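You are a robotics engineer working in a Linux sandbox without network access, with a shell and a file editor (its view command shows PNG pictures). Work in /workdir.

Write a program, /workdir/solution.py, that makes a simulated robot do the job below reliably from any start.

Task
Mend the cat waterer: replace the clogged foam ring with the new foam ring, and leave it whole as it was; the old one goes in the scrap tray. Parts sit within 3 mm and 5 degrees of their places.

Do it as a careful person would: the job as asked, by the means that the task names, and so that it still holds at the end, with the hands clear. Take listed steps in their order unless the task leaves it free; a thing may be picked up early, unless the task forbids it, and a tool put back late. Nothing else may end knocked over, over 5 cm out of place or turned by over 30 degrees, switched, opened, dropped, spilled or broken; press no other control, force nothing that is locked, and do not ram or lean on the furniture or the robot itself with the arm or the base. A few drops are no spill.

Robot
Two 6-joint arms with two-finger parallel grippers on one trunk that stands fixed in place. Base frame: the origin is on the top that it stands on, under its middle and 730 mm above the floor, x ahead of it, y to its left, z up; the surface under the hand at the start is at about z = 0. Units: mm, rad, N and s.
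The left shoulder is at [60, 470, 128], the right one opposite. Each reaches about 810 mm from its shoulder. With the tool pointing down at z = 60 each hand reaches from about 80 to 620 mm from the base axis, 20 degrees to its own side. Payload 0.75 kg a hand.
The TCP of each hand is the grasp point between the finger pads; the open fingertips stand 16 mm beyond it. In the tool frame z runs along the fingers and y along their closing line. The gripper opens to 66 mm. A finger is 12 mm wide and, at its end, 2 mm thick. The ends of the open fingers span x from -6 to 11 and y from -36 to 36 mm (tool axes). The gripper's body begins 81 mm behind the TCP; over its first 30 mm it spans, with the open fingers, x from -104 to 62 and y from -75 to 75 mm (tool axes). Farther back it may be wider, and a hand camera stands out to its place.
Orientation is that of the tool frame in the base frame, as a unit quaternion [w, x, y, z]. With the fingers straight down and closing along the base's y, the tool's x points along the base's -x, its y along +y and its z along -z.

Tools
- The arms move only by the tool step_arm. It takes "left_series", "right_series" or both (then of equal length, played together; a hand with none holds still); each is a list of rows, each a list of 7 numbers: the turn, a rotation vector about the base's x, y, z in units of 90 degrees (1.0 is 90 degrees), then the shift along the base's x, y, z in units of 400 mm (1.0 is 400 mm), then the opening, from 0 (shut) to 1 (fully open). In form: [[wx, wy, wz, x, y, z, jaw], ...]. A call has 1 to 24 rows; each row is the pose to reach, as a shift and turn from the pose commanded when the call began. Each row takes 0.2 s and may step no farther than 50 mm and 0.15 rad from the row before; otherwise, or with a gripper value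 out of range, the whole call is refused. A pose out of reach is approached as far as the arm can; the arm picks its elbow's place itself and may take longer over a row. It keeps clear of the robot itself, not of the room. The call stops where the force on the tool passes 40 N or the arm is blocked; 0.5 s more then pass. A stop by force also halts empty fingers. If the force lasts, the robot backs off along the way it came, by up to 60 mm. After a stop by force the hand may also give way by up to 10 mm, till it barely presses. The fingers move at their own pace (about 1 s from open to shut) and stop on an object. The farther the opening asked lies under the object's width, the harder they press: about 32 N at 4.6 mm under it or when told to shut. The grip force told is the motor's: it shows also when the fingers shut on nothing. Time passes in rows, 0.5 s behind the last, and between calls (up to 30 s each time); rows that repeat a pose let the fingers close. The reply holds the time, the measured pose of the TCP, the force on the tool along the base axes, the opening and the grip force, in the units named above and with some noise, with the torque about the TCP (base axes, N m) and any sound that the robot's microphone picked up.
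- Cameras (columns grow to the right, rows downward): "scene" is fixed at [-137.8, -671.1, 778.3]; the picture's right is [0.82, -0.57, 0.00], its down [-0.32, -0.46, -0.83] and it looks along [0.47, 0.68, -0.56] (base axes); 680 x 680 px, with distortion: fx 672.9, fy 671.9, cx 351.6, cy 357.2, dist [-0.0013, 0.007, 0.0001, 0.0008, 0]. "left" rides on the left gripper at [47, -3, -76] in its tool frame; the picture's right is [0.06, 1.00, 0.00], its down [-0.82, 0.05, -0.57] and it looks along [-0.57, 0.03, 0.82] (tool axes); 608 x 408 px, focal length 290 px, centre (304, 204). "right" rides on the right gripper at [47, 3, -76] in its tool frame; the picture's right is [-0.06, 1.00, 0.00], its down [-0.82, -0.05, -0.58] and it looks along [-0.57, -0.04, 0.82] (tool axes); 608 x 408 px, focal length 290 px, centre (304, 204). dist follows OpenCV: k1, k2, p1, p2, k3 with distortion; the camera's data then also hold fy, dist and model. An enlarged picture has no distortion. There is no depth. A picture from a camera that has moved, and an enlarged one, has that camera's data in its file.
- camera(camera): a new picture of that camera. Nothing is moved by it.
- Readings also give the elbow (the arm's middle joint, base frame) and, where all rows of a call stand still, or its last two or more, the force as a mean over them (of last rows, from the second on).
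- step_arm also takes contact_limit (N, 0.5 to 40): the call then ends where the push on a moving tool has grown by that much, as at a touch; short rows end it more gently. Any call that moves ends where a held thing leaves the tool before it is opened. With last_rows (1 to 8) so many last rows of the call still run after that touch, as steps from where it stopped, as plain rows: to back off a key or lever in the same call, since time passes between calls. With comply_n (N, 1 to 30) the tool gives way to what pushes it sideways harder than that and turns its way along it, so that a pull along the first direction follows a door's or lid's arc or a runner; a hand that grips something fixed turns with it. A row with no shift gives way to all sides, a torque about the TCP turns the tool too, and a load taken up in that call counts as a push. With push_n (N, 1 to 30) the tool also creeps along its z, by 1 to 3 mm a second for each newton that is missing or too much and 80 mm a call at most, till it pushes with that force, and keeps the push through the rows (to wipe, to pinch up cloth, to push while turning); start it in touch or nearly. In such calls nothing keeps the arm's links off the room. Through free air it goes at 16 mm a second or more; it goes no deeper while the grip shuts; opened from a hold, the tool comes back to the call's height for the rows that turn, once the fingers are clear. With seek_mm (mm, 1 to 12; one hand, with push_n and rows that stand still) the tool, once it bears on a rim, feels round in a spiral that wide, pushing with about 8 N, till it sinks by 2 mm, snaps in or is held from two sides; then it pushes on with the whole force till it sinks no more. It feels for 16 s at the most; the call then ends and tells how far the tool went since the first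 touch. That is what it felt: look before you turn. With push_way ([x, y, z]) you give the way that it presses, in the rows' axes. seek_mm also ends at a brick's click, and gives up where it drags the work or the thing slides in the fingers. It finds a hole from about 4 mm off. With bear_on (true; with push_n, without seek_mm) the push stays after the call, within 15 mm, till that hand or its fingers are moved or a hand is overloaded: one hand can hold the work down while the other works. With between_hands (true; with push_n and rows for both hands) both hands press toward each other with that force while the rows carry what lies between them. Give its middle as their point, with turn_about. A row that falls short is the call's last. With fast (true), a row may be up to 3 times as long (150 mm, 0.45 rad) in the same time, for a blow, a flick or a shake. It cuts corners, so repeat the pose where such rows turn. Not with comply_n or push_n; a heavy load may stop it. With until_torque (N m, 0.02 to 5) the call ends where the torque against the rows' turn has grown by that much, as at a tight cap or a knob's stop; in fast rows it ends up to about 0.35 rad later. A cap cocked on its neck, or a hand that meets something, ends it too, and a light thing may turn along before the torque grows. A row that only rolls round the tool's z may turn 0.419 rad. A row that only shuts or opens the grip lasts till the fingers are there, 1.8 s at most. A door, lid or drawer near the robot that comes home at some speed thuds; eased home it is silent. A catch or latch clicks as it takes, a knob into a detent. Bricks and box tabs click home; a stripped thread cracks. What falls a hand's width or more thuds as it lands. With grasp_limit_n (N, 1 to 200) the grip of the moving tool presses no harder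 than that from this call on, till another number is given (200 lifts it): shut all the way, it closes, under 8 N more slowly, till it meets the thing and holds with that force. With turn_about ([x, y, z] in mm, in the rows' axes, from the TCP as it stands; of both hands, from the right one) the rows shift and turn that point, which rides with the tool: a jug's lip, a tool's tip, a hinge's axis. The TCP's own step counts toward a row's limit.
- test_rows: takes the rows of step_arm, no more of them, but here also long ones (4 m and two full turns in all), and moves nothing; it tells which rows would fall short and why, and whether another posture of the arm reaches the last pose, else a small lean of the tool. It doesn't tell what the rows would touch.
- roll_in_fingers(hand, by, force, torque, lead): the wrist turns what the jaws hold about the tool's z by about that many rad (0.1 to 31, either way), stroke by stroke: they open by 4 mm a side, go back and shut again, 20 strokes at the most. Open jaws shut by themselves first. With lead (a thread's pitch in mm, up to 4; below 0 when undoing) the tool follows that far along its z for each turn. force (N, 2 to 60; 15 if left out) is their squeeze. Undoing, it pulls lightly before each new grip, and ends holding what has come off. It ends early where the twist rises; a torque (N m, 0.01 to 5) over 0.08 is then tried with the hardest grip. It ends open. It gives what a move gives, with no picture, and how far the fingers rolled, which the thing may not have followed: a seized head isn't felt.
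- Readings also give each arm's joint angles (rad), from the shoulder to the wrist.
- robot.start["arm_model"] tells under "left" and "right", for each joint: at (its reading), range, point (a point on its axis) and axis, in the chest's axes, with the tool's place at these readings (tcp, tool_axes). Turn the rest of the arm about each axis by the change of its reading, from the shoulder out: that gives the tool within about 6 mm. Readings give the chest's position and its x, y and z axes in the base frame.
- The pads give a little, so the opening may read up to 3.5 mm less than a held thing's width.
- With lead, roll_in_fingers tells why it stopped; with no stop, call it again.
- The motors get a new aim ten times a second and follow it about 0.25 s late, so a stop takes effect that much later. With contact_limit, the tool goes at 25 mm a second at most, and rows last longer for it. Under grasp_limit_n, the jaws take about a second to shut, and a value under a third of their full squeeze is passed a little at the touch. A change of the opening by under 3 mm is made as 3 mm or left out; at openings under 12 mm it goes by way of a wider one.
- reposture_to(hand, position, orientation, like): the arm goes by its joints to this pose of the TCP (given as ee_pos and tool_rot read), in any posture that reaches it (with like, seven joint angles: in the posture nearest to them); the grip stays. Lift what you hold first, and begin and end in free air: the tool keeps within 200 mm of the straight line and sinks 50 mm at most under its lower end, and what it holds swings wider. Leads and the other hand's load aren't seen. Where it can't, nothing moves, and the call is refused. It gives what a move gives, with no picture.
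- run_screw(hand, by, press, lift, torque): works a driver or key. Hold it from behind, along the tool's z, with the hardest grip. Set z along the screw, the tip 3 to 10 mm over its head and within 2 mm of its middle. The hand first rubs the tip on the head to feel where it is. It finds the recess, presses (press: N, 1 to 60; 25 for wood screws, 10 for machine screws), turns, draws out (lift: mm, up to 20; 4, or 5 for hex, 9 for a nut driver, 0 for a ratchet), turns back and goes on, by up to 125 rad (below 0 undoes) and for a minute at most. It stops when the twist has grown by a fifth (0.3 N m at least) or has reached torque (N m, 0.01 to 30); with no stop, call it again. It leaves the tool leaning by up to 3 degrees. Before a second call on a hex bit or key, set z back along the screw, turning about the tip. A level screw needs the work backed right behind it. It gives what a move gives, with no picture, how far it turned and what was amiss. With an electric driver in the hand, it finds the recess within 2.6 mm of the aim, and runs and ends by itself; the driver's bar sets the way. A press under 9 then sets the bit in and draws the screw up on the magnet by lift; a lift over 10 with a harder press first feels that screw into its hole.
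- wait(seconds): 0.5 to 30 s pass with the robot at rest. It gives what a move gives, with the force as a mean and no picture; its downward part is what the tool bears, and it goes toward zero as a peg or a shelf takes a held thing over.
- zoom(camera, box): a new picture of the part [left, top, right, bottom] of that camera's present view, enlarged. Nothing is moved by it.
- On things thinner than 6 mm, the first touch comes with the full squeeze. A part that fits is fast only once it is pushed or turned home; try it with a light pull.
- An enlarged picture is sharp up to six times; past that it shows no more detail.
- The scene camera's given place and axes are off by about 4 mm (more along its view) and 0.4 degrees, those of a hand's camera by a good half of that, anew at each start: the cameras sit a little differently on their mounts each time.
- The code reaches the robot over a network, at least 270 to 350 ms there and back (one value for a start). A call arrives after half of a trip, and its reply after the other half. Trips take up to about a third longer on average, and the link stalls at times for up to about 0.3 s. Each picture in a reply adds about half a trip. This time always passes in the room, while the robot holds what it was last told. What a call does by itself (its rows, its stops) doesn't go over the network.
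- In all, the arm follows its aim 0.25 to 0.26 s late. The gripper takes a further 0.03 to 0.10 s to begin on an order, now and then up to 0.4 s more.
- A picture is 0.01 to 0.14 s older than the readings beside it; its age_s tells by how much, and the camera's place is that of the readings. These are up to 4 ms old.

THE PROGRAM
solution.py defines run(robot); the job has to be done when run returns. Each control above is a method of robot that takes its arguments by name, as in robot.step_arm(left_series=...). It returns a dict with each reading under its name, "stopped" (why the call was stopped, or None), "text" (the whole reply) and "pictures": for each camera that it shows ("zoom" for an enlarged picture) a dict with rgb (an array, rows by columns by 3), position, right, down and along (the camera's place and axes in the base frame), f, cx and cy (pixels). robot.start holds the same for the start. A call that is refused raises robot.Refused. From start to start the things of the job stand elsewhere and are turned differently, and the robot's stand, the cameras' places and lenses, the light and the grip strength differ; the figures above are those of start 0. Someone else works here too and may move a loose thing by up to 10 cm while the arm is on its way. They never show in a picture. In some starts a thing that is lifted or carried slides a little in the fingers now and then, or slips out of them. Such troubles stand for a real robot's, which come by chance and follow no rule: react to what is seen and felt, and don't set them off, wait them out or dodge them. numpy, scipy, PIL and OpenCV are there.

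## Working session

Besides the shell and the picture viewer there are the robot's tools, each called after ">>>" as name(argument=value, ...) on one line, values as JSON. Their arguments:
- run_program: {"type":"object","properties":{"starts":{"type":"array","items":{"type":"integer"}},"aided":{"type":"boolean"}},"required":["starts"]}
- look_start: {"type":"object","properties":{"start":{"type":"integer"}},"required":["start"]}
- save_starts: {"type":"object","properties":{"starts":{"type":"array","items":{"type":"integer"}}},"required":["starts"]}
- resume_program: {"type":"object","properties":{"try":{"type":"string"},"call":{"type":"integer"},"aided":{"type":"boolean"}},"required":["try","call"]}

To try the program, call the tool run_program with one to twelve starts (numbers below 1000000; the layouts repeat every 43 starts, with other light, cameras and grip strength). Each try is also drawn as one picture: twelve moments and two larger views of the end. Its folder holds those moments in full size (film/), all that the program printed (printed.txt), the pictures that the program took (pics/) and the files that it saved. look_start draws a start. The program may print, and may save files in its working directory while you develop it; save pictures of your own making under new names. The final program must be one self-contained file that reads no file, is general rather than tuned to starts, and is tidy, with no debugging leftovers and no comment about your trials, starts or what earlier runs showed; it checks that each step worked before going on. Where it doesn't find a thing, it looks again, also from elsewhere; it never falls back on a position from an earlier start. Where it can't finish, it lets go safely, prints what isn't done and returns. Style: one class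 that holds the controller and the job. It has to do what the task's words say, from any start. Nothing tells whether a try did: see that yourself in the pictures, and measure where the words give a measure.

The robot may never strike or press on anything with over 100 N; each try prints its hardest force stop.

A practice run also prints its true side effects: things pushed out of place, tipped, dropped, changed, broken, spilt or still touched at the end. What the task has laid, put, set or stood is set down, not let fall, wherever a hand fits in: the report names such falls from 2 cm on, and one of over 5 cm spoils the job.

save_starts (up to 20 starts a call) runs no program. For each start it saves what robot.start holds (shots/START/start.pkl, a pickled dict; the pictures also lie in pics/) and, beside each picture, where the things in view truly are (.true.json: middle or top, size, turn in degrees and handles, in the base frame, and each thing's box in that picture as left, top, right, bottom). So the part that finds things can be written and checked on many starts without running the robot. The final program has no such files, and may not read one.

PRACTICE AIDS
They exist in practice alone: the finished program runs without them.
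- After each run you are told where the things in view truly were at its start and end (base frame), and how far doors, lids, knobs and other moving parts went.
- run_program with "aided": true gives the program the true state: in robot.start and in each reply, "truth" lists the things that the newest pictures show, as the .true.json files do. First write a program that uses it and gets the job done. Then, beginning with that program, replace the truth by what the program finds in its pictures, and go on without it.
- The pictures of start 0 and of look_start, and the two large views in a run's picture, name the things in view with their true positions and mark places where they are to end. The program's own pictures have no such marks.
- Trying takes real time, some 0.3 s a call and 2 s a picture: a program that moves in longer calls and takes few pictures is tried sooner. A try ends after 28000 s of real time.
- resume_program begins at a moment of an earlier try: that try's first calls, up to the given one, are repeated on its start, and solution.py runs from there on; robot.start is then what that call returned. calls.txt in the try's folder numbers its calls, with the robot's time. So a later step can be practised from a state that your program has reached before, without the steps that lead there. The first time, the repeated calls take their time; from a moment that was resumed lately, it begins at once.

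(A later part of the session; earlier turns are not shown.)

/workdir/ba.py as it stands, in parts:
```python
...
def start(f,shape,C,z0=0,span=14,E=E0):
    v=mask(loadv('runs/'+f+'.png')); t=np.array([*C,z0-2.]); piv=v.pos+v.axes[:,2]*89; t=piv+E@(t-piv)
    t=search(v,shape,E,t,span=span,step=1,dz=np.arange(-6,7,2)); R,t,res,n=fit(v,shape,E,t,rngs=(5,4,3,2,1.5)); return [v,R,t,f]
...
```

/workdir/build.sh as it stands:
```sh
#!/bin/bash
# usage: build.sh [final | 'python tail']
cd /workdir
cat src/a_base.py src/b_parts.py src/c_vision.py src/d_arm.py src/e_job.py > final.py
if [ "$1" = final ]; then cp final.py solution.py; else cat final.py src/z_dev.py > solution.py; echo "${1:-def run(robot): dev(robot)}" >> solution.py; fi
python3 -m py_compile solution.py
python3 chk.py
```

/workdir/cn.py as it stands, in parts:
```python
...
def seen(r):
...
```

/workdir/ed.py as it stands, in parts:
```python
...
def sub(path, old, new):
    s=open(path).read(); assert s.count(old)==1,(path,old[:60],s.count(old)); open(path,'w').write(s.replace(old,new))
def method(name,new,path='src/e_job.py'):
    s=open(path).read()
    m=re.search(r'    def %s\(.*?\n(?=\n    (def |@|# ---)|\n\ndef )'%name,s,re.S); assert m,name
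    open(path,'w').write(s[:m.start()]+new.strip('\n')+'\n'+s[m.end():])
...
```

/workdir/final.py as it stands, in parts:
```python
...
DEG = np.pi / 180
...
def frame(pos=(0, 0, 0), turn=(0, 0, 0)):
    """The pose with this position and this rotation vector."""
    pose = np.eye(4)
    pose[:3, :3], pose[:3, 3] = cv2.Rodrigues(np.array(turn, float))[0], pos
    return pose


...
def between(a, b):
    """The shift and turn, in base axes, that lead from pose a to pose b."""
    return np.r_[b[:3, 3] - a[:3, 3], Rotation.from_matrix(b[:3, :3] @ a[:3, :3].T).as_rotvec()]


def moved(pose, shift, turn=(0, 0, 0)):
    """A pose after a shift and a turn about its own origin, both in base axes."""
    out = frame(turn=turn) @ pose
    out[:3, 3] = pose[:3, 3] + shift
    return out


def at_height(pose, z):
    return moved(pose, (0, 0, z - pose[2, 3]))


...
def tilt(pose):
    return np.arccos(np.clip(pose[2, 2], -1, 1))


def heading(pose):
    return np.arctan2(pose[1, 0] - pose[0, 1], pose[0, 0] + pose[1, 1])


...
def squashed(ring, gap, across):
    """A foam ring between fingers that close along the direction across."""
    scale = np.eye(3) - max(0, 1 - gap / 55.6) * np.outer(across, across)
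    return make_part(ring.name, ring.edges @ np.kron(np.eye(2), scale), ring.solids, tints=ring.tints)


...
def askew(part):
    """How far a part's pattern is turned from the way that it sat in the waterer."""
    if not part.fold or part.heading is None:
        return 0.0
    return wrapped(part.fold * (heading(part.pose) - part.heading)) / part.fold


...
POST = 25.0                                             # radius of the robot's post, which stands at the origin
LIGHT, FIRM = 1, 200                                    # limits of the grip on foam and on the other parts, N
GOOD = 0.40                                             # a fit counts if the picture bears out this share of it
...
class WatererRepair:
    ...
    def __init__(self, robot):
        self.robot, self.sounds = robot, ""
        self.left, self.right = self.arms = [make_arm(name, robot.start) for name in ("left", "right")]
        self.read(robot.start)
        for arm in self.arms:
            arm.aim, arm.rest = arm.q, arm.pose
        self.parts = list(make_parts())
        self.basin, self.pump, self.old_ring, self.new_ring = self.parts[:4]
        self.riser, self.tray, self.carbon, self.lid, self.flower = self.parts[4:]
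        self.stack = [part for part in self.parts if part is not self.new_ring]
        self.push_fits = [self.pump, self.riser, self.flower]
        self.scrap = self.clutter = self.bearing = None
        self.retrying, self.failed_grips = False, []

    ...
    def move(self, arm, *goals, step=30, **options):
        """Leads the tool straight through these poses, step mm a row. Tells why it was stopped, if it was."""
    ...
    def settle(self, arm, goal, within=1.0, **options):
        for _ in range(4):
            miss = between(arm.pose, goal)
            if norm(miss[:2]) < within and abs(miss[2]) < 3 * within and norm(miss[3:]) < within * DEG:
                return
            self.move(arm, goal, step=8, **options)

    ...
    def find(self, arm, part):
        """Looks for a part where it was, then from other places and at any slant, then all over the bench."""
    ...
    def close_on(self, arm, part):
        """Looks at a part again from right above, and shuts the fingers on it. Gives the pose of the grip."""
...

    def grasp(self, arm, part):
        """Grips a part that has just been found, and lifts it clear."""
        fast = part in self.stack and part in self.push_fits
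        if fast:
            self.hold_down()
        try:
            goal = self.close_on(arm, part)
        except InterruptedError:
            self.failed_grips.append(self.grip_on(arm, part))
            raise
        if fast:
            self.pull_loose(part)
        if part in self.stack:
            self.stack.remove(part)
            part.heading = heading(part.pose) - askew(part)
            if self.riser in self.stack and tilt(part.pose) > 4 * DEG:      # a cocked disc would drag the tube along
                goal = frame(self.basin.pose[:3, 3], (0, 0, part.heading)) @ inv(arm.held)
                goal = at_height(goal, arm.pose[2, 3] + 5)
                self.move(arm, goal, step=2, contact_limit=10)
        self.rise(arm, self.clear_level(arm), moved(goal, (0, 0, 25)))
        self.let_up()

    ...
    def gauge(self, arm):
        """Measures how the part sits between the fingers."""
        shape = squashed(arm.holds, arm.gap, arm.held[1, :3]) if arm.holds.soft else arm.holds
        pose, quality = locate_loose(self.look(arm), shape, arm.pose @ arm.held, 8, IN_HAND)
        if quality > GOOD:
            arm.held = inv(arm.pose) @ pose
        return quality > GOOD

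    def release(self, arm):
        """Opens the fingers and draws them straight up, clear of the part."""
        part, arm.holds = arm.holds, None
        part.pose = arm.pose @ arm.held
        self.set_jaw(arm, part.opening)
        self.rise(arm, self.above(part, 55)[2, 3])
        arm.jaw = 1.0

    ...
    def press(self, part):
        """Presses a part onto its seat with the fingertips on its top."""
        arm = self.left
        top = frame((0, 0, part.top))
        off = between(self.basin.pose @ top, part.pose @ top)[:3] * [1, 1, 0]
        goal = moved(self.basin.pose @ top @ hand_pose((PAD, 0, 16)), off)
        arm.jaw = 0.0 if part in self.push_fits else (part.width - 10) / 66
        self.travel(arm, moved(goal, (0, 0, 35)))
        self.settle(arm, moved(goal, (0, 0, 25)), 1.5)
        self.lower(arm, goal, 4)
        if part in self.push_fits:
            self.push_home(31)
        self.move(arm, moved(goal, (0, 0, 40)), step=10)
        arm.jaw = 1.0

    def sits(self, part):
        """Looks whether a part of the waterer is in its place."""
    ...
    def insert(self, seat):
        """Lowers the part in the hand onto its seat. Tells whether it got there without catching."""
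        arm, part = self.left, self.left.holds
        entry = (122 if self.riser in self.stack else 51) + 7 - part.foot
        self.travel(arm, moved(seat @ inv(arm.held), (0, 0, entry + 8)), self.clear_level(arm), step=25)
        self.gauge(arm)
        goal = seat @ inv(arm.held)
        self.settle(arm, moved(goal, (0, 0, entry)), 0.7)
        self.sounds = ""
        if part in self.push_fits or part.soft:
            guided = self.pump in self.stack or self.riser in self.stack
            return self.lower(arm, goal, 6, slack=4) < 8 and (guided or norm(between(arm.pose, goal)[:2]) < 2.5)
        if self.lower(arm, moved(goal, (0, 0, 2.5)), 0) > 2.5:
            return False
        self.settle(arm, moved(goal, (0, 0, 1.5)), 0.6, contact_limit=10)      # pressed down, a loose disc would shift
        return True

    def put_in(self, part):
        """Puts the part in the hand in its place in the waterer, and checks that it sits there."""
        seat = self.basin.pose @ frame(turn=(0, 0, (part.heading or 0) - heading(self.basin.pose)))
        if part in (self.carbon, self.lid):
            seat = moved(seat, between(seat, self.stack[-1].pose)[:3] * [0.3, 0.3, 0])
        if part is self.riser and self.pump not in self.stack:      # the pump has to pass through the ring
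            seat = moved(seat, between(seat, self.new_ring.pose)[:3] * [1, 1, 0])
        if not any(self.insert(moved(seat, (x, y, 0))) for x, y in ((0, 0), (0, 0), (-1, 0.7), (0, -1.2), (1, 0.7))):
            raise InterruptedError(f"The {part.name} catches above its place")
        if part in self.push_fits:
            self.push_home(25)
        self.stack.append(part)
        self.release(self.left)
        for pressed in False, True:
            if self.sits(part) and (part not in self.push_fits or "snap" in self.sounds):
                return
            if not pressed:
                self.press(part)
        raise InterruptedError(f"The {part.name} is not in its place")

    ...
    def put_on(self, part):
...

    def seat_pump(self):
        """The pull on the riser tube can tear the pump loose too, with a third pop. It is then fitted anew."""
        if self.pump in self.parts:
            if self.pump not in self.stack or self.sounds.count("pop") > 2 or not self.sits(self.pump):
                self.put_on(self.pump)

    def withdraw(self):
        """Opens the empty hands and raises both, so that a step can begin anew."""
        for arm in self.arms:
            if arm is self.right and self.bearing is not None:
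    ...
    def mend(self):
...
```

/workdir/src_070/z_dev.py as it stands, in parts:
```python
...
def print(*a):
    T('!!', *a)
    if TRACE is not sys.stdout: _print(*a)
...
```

```bash
cd /workdir && cat > e13.py <<'E'
from ed import *
sub(B,'gap / 55.6','gap / 55')
sub(E,'''        self.push_fits = [self.pump, self.riser, self.flower]
''','''        self.push_fits, self.discs = [self.pump, self.riser, self.flower], [self.tray, self.carbon, self.lid]
''')
sub(E,'''LIGHT, FIRM = 1, 200 ''','''HOVER = 1.5                                             # a loose disc is let go this high: pressed down, it would shift
LIGHT, FIRM = 1, 200 ''')
sub(E,'''            self.stack.remove(part)
            part.heading = heading(part.pose) - askew(part)
            if self.riser''','''            self.unstack(part)
            if self.riser''')
sub(E,'''                goal = frame(self.basin.pose[:3, 3], (0, 0, part.heading)) @ inv(arm.held)
                goal = at_height(goal, arm.pose[2, 3] + 5)
''','''                goal = at_height(self.seat_of(part) @ inv(arm.held), arm.pose[2, 3] + 5)
''')
sub(E,'''    def grasp(self, arm, part):''','''    def unstack(self, part):
        """Notes that a part leaves the waterer, and how it is to be turned there."""
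        self.stack.remove(part)
        part.heading = heading(part.pose) - askew(part)

    def seat_of(self, part):
        return self.basin.pose @ frame(turn=(0, 0, (part.heading or 0) - heading(self.basin.pose)))

    def grasp(self, arm, part):''')
sub(E,'''        """Presses a part onto its seat with the fingertips on its top."""''','''        """Presses a part onto its seat with the fingertips on its top, and looks where it then lies."""''')
sub(E,'''        self.move(arm, moved(goal, (0, 0, 40)), step=10)
        arm.jaw = 1.0
''','''        self.move(arm, moved(goal, (0, 0, 40)), step=10)
        arm.jaw = 1.0
        self.find(arm, part)
''')
method('sits','''    def offset(self, part):
        """The way from the place of a part's middle in the waterer to where that was last seen."""
        middle = frame((0, 0, (part.foot + part.top) / 2))
        return between(self.basin.pose @ middle, part.pose @ middle)[:3]

    def sits(self, part, within=2.6):
        """Whether a part was last seen level on its seat, and this near to the waterer's axis."""
        off = self.offset(part)
        return norm(off[:2]) < within and off[2] < 2.6 and tilt(inv(self.basin.pose) @ part.pose) < 3 * DEG

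    def leave_in(self, part):
        """Lets go of a part in the waterer, and looks where it lies."""
        self.stack.append(part)
        self.release(self.left)
        self.find(self.left, part)

    def centre(self, disc):
        """Lifts a loose disc that is shifted or turned just off its seat, and sets it down anew."""
        arm, aim = self.left, np.array([0, 0, HOVER])
        for _ in range(3):
            if not self.sits(disc, 5) or self.sits(disc, 1.7) and abs(askew(disc)) < 3 * DEG:
                return
            aim[:2] -= self.offset(disc)[:2] / 3
            self.close_on(arm, disc)
            self.unstack(disc)
            self.move(arm, moved(arm.pose, (0, 0, 3)), step=2, contact_limit=10)
            self.gauge(arm)
            self.settle(arm, moved(self.seat_of(disc), aim) @ inv(arm.held), 0.6, contact_limit=10)
            self.leave_in(disc)
''')
sub(E,'''moved(goal, (0, 0, 1.5)), 0.6, contact_limit=10)      # pressed down, a loose disc would shift''','''moved(goal, (0, 0, HOVER)), 0.6, contact_limit=10)''')
sub(E,'''        seat = self.basin.pose @ frame(turn=(0, 0, (part.heading or 0) - heading(self.basin.pose)))
        if part in (self.carbon''','''        seat = self.seat_of(part)
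        if part in (self.carbon''')
sub(E,'''        self.stack.append(part)
        self.release(self.left)
        for pressed in False, True:
''','''        self.leave_in(part)
        for pressed in False, True:
            if part in self.discs:
                self.centre(part)
''')
method('seat_pump','''    def seat_pump(self):
        """The pull on the riser tube can tear the pump loose too, with a third pop. It is then fitted anew."""
        if self.pump in self.stack and self.sounds.count("pop") < 3:
            self.find(self.left, self.pump)
            if self.sits(self.pump):
                return
        if self.pump in self.parts:
            self.put_on(self.pump)
''')
E
python e13.py && cat >> src/z_dev.py <<'E'
def sloppy(job):
    rng = np.random.default_rng(int(abs(sum(job.robot.start['left_ee_pos'])) * 10)); leave, done = job.leave_in, set()
    def hook(part):
        if part in job.discs and part.name not in done:
            done.add(part.name); a = rng.uniform(0, 6.3)
            job.move(job.left, moved(job.left.pose, (2.5 * np.cos(a), 2.5 * np.sin(a), 0), (0, 0, rng.choice([0, 0, 8, -8]) * DEG)), contact_limit=10)
        leave(part); print(part.name[:6], job.offset(part), round(askew(part) / DEG))
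    job.leave_in = hook; job.mend()
E
./build.sh 'def run(robot): dev(robot, body=sloppy)' && diff final_070.py final.py | grep -c '^[<>]'; grep -n "self.sits\|self.press" src/e_job.py
```

```text
93
645:            if not self.sits(disc, 5) or self.sits(disc, 1.7) and abs(askew(disc)) < 3 * DEG:
687:            if self.sits(part) and (part not in self.push_fits or "snap" in self.sounds):
690:                self.press(part)
731:            if self.sits(self.pump):
```

>>> run_program(starts=[128,130,133,126,102,107], aided=true)

```text
start 128: the program ran to its end; ended at 687 s after 322 calls; force stops 0; side effects: none; picture: runs/074_start128/film.png
truly, at the start (base frame, mm): new foam ring middle [277.0, -59.0, 25.0], turned 25.0 degrees; filter tray middle [360.0, 150.0, 77.0], turned -90.0 degrees; carbon filter middle [360.0, 150.0, 77.0], turned -90.0 degrees; steel top middle [360.0, 150.0, 91.0], turned -90.0 degrees; riser tube middle [360.0, 150.0, 90.0], turned -90.0 degrees; flower spout middle [360.0, 150.0, 131.0], turned -90.0 degrees; scrap top [310.0, 420.0, 13.0], turned -90.0 degrees; scrap tray middle [310.0, 420.0, 22.0], turned -90.0 degrees; red shorts middle [304.0, -429.0, 34.0], its own corners (two of the hem, then the upper outer ends) [[258.0, -419.0, 1.0], [267.0, -548.0, 1.0], [371.0, -547.0, 5.0], [397.0, -399.0, 2.0]], the middle of its top edge [324.0, -505.0, 1.0], 18% lying open; waterer basin middle [360.0, 150.0, 44.0], turned -90.0 degrees; grey project board middle [360.0, 150.0, 5.0], turned -90.0 degrees; address label middle [240.0, 660.0, 77.0], turned -90.0 degrees; label feeder middle [266.0, 660.0, 40.0], turned -90.0 degrees; cat waterer leaflet middle [657.0, 150.0, 133.0], turned -90.0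 degrees; toy fish middle [97.0, 615.0, 13.0], turned -5.0 degrees
truly, at the end (base frame, mm): filter tray middle [360.0, 149.0, 77.0], turned -89.0 degrees; carbon filter middle [360.0, 149.0, 77.0], turned -89.0 degrees; steel top middle [361.0, 150.0, 91.0], turned -75.0 degrees; flower spout middle [360.0, 150.0, 131.0], turned -90.0 degrees; clogged foam ring middle [313.0, 417.0, 29.0], turned -97.0 degrees; scrap top [310.0, 420.0, 13.0], turned -90.0 degrees; scrap tray middle [310.0, 420.0, 22.0], turned -90.0 degrees; red shorts middle [304.0, -429.0, 34.0], its own corners (two of the hem, then the upper outer ends) [[258.0, -419.0, 1.0], [267.0, -548.0, 1.0], [371.0, -547.0, 5.0], [397.0, -399.0, 2.0]], the middle of its top edge [324.0, -505.0, 1.0], 18% lying open; waterer basin middle [360.0, 150.0, 44.0], turned -90.0 degrees; grey project board middle [360.0, 150.0, 5.0], turned -90.0 degrees; address label middle [240.0, 660.0, 77.0], turned -90.0 degrees; label feeder middle [266.0, 660.0, 40.0], turned -90.0 degrees; cat waterer leaflet middle [657.0, 150.0, 133.0], turned -90.0 degrees
The filter tray slipped from the fingers.
new fo [-0.7  0.2 -0.1] 0
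riser  [ 0.4 -0.  -0.9] 0
filter [ 0.4 -0.8  0. ] 0
carbon [-0.8 -0.9 -0.3] 8
carbon [ 0.5 -0.9 -0.4] 0
steel  [ 0.  -1.1  0. ] -7
steel  [ 0.2 -0.2  0.1] 0
flower [-0.5  0.2 -0. ] 0
The waterer is mended.
calls 322 time 686.4

start 130: the program ran to its end; ended at 626 s after 304 calls; force stops 0; side effects: none; picture: runs/074_start130/film.png
truly, at the start (base frame, mm): new foam ring middle [261.0, -11.0, 25.0], turned -179.0 degrees; filter tray middle [360.0, 200.0, 77.0], turned -90.0 degrees; carbon filter middle [360.0, 200.0, 77.0], turned -90.0 degrees; steel top middle [360.0, 200.0, 91.0], turned -90.0 degrees; riser tube middle [360.0, 200.0, 90.0], turned -90.0 degrees; flower spout middle [360.0, 200.0, 131.0], turned -90.0 degrees; scrap top [310.0, 470.0, 13.0], turned -90.0 degrees; red shorts middle [304.0, -379.0, 34.0], its own corners (two of the hem, then the upper outer ends) [[258.0, -369.0, 1.0], [267.0, -498.0, 1.0], [371.0, -497.0, 5.0], [397.0, -349.0, 2.0]], the middle of its top edge [324.0, -455.0, 1.0], 18% lying open; scrap tray middle [310.0, 470.0, 22.0], turned -90.0 degrees; waterer basin middle [360.0, 200.0, 44.0], turned -90.0 degrees; grey project board middle [360.0, 200.0, 5.0], turned -90.0 degrees; address label middle [240.0, 710.0, 77.0], turned -90.0 degrees; label feeder middle [266.0, 710.0, 40.0], turned -90.0 degrees
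truly, at the end (base frame, mm): filter tray middle [360.0, 201.0, 77.0], turned -90.0 degrees; carbon filter middle [361.0, 200.0, 77.0], turned -88.0 degrees; steel top middle [362.0, 200.0, 91.0], turned -90.0 degrees; flower spout middle [360.0, 200.0, 131.0], turned -90.0 degrees; clogged foam ring middle [311.0, 472.0, 29.0], turned -92.0 degrees; scrap top [310.0, 470.0, 13.0], turned -90.0 degrees; red shorts middle [304.0, -379.0, 34.0], its own corners (two of the hem, then the upper outer ends) [[258.0, -369.0, 1.0], [267.0, -498.0, 1.0], [371.0, -497.0, 5.0], [397.0, -349.0, 2.0]], the middle of its top edge [324.0, -455.0, 1.0], 18% lying open; scrap tray middle [310.0, 470.0, 22.0], turned -90.0 degrees; waterer basin middle [360.0, 200.0, 44.0], turned -90.0 degrees; grey project board middle [360.0, 200.0, 5.0], turned -90.0 degrees; address label middle [240.0, 710.0, 77.0], turned -90.0 degrees; label feeder middle [266.0, 710.0, 40.0], turned -90.0 degrees
new fo [-0.3  0.8  0.2] 0
riser  [ 0.1 -0.  -0.2] 0
filter [ 0.1 -0.1  0.1] 0
carbon [ 0.8  1.8 -0.2] 0
carbon [ 0.3  0.9 -0.1] 0
steel  [-0.4 -0.4 -0. ] 0
flower [-1.7  0.1 -0.7] 0
The waterer is mended.
calls 304 time 625.5

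start 133: the program ran to its end; ended at 657 s after 308 calls; force stops 0; side effects: none; picture: runs/074_start133/film.png
truly, at the start (base frame, mm): new foam ring middle [247.0, 18.0, 25.0], turned 178.0 degrees; filter tray middle [360.0, 150.0, 77.0], turned -90.0 degrees; steel top middle [360.0, 150.0, 91.0], turned -90.0 degrees; flower spout middle [360.0, 150.0, 131.0], turned -90.0 degrees; scrap top [310.0, 420.0, 13.0], turned -90.0 degrees; scrap tray middle [310.0, 420.0, 22.0], turned -90.0 degrees; red shorts middle [304.0, -429.0, 34.0], its own corners (two of the hem, then the upper outer ends) [[258.0, -419.0, 1.0], [267.0, -548.0, 1.0], [371.0, -547.0, 5.0], [397.0, -399.0, 2.0]], the middle of its top edge [324.0, -505.0, 1.0], 18% lying open; waterer basin middle [360.0, 150.0, 44.0], turned -90.0 degrees; address label middle [240.0, 660.0, 77.0], turned -90.0 degrees; label feeder middle [266.0, 660.0, 40.0], turned -90.0 degrees; grey project board middle [360.0, 150.0, 5.0], turned -90.0 degrees; cat waterer leaflet middle [657.0, 150.0, 133.0], turned -90.0 degrees; toy fish middle [97.0, 615.0, 13.0], turned -5.0 degrees
truly, at the end (base frame, mm): filter tray middle [360.0, 150.0, 77.0], turned -90.0 degrees; carbon filter middle [360.0, 150.0, 77.0], turned -90.0 degrees; steel top middle [360.0, 150.0, 91.0], turned -90.0 degrees; flower spout middle [360.0, 150.0, 131.0], turned -90.0 degrees; clogged foam ring middle [311.0, 421.0, 29.0], turned -90.0 degrees; scrap top [310.0, 420.0, 13.0], turned -90.0 degrees; scrap tray middle [310.0, 420.0, 22.0], turned -90.0 degrees; red shorts middle [304.0, -429.0, 34.0], its own corners (two of the hem, then the upper outer ends) [[258.0, -419.0, 1.0], [267.0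, -548.0, 1.0], [371.0, -547.0, 5.0], [397.0, -399.0, 2.0]], the middle of its top edge [324.0, -505.0, 1.0], 18% lying open; waterer basin middle [360.0, 150.0, 44.0], turned -90.0 degrees; address label middle [240.0, 660.0, 77.0], turned -90.0 degrees; label feeder middle [266.0, 660.0, 40.0], turned -90.0 degrees; grey project board middle [360.0, 150.0, 5.0], turned -90.0 degrees; cat waterer leaflet middle [657.0, 150.0, 133.0], turned -90.0 degrees
truly, parts that move: small brown carton back wall turns from 90 (shut) to 0 (open) degrees: 178 at the start, 178 to 178 on the way, 178 at the end
new fo [ 0.4  0.8 -0.4] 0
riser  [-0.2  0.   0.4] 0
The filter tray slipped from the fingers.
filter [ 0.4  0.5 -0.3] 0
carbon [ 0.6  0.  -0.2] -8
carbon [-0.1 -0.1 -0.1] 0
steel  [-0.1  0.1  0. ] 0
flower [-0.3 -0.1  0.3] 0
The waterer is mended.
calls 308 time 656.8

start 126: the program ran to its end; ended at 778 s after 372 calls; force stops 0; side effects: none; picture: runs/074_start126/film.png
truly, at the start (base frame, mm): new foam ring middle [255.0, 15.0, 25.0], turned 154.0 degrees; filter tray middle [360.0, 150.0, 77.0], turned -90.0 degrees; steel top middle [360.0, 150.0, 91.0], turned -90.0 degrees; flower spout middle [360.0, 150.0, 131.0], turned -90.0 degrees; scrap top [310.0, 420.0, 13.0], turned -90.0 degrees; scrap tray middle [310.0, 420.0, 22.0], turned -90.0 degrees; red shorts middle [304.0, -429.0, 34.0], its own corners (two of the hem, then the upper outer ends) [[258.0, -419.0, 1.0], [267.0, -548.0, 1.0], [371.0, -547.0, 5.0], [397.0, -399.0, 2.0]], the middle of its top edge [324.0, -505.0, 1.0], 18% lying open; waterer basin middle [360.0, 150.0, 44.0], turned -90.0 degrees; grey project board middle [360.0, 150.0, 5.0], turned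 -90.0 degrees; address label middle [240.0, 660.0, 77.0], turned -90.0 degrees; label feeder middle [266.0, 660.0, 40.0], turned -90.0 degrees; cat waterer leaflet middle [657.0, 150.0, 133.0], turned -90.0 degrees
truly, at the end (base frame, mm): filter tray middle [361.0, 151.0, 77.0], turned -91.0 degrees; carbon filter middle [361.0, 151.0, 77.0], turned -90.0 degrees; steel top middle [361.0, 151.0, 91.0], turned -105.0 degrees; flower spout middle [361.0, 151.0, 131.0], turned -90.0 degrees; clogged foam ring middle [311.0, 420.0, 29.0], turned -89.0 degrees; scrap top [310.0, 420.0, 13.0], turned -90.0 degrees; scrap tray middle [310.0, 420.0, 22.0], turned -90.0 degrees; red shorts middle [304.0, -429.0, 34.0], its own corners (two of the hem, then the upper outer ends) [[258.0, -419.0, 1.0], [267.0, -548.0, 1.0], [371.0, -547.0, 5.0], [397.0, -399.0, 2.0]], the middle of its top edge [324.0, -505.0, 1.0], 18% lying open; waterer basin middle [361.0, 151.0, 44.0], turned -91.0 degrees; grey project board middle [360.0, 150.0, 5.0], turned -90.0 degrees; address label middle [240.0, 660.0, 77.0], turned -90.0 degrees; cat waterer leaflet middle [657.0, 150.0, 133.0], turned -90.0 degrees; label feeder middle [266.0, 660.0, 40.0], turned -90.0 degrees
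truly, parts that move: small brown carton back top flap turns from 90 (shut) to 0 (open) degrees: 0 at the start, 0 to 0 on the way, 0 at the end; small brown carton back wall turns from 90 (shut) to 0 (open) degrees: 178 at the start, 178 to 178 on the way, 178 at the end; small brown carton right top flap turns from 90 (shut) to 0 (open) degrees: -0 at the start, -0 to -0 on the way, -0 at the end
pump [ 0.2 -0.1 -0.7] 0
new fo [ 0.6  0.8 -0.7] 0
riser  [-0.2  0.   0.1] 0
filter [ 0.5  0.6 -0.3] -9
filter [ 0.6 -0.2 -0.1] 0
carbon [ 1.1  1.3 -0.1] 8
carbon [ 0.2 -0.6 -0.1] 0
steel  [-0.2 -0.4 -0.1] 7
steel  [0.2 0.1 0.1] 0
flower [-0.5 -0.2 -0.3] 0
The waterer is mended.
calls 372 time 777.4

start 102: the program ran to its end; ended at 752 s after 360 calls; force stops 0; side effects: none; picture: runs/074_start102/film.png
truly, at the start (base frame, mm): new foam ring middle [297.0, -57.0, 25.0], turned -179.0 degrees; filter tray middle [360.0, 200.0, 77.0], turned -90.0 degrees; carbon filter middle [360.0, 200.0, 77.0], turned -90.0 degrees; steel top middle [360.0, 200.0, 91.0], turned -90.0 degrees; flower spout middle [360.0, 200.0, 131.0], turned -90.0 degrees; scrap top [310.0, 470.0, 13.0], turned -90.0 degrees; red shorts middle [304.0, -379.0, 34.0], its own corners (two of the hem, then the upper outer ends) [[258.0, -369.0, 1.0], [267.0, -498.0, 1.0], [371.0, -497.0, 5.0], [397.0, -349.0, 2.0]], the middle of its top edge [324.0, -455.0, 1.0], 18% lying open; waterer basin middle [360.0, 200.0, 44.0], turned -90.0 degrees; grey project board middle [360.0, 200.0, 5.0], turned -90.0 degrees; scrap tray middle [310.0, 470.0, 22.0], turned -90.0 degrees
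truly, at the end (base frame, mm): filter tray middle [360.0, 201.0, 77.0], turned -90.0 degrees; carbon filter middle [360.0, 199.0, 77.0], turned -90.0 degrees; steel top middle [361.0, 199.0, 91.0], turned -75.0 degrees; flower spout middle [360.0, 200.0, 131.0], turned -90.0 degrees; clogged foam ring middle [312.0, 469.0, 29.0], turned -93.0 degrees; scrap top [310.0, 470.0, 13.0], turned -90.0 degrees; red shorts middle [304.0, -379.0, 34.0], its own corners (two of the hem, then the upper outer ends) [[258.0, -369.0, 1.0], [267.0, -498.0, 1.0], [371.0, -497.0, 5.0], [397.0, -349.0, 2.0]], the middle of its top edge [324.0, -455.0, 1.0], 18% lying open; waterer basin middle [360.0, 200.0, 44.0], turned -90.0 degrees; grey project board middle [360.0, 200.0, 5.0], turned -90.0 degrees; scrap tray middle [310.0, 470.0, 22.0], turned -90.0 degrees
new fo [-0.1  0.7 -0.7] 0
riser  [-0.3  0.   0.4] 0
filter [ 0.5 -0.6 -0.1] 9
filter [-0.  -0.1 -0.3] 0
carbon [-0.7 -1.5 -0. ] -8
carbon [-0.6  0.9  0.1] 0
steel  [-1.1 -0.7 -0.1] -7
steel  [ 0.1 -1.1 -0.1] 0
flower [-0.5  1.1 -0.2] 0
The waterer is mended.
calls 360 time 751.8

start 107: the program ran to its end; ended at 745 s after 358 calls; force stops 0; side effects: none; picture: runs/074_start107/film.png
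truly, at the start (base frame, mm): new foam ring middle [215.0, -56.0, 25.0], turned -81.0 degrees; filter tray middle [360.0, 150.0, 77.0], turned -90.0 degrees; carbon filter middle [360.0, 150.0, 77.0], turned -90.0 degrees; steel top middle [360.0, 150.0, 91.0], turned -90.0 degrees; riser tube middle [360.0, 150.0, 90.0], turned -90.0 degrees; flower spout middle [360.0, 150.0, 131.0], turned -90.0 degrees; scrap top [310.0, 420.0, 13.0], turned -90.0 degrees; red shorts middle [304.0, -429.0, 34.0], its own corners (two of the hem, then the upper outer ends) [[258.0, -419.0, 1.0], [267.0, -548.0, 1.0], [371.0, -547.0, 5.0], [397.0, -399.0, 2.0]], the middle of its top edge [324.0, -505.0, 1.0], 18% lying open; scrap tray middle [310.0, 420.0, 22.0], turned -90.0 degrees; waterer basin middle [360.0, 150.0, 44.0], turned -90.0 degrees; grey project board middle [360.0, 150.0, 5.0], turned -90.0 degrees; address label middle [240.0, 660.0, 77.0], turned -90.0 degrees
truly, at the end (base frame, mm): filter tray middle [360.0, 149.0, 77.0], turned -91.0 degrees; carbon filter middle [360.0, 149.0, 77.0], turned -91.0 degrees; steel top middle [360.0, 148.0, 91.0], turned -90.0 degrees; flower spout middle [361.0, 149.0, 131.0], turned -90.0 degrees; clogged foam ring middle [313.0, 419.0, 29.0], turned -91.0 degrees; scrap top [310.0, 420.0, 13.0], turned -90.0 degrees; red shorts middle [304.0, -429.0, 34.0], its own corners (two of the hem, then the upper outer ends) [[258.0, -419.0, 1.0], [267.0, -548.0, 1.0], [371.0, -547.0, 5.0], [397.0, -399.0, 2.0]], the middle of its top edge [324.0, -505.0, 1.0], 18% lying open; scrap tray middle [310.0, 420.0, 22.0], turned -90.0 degrees; waterer basin middle [361.0, 149.0, 44.0], turned -90.0 degrees; grey project board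 middle [360.0, 150.0, 5.0], turned -90.0 degrees
new fo [-0.4  0.7  0.3] 0
riser  [ 0.2 -0.  -0.4] 0
The filter tray slipped from the fingers.
filter [0.7 0.3 0.1] -8
filter [0.5 0.2 0.2] 0
carbon [ 1.3 -1.1 -0.2] -8
carbon [-0.6  1.9 -0.3] 0
carbon [-0.4 -0.5 -0.2] -1
steel  [-1.1 -1.8 -0. ] 0
steel  [-0.8 -1.  -0.1] 0
flower [ 1.1  0.9 -0.8] 0
The waterer is mended.
calls 358 time 744.9
```

```bash
cd /workdir && cp -r src src_074 && ./build.sh
```

```text
(no output)
```

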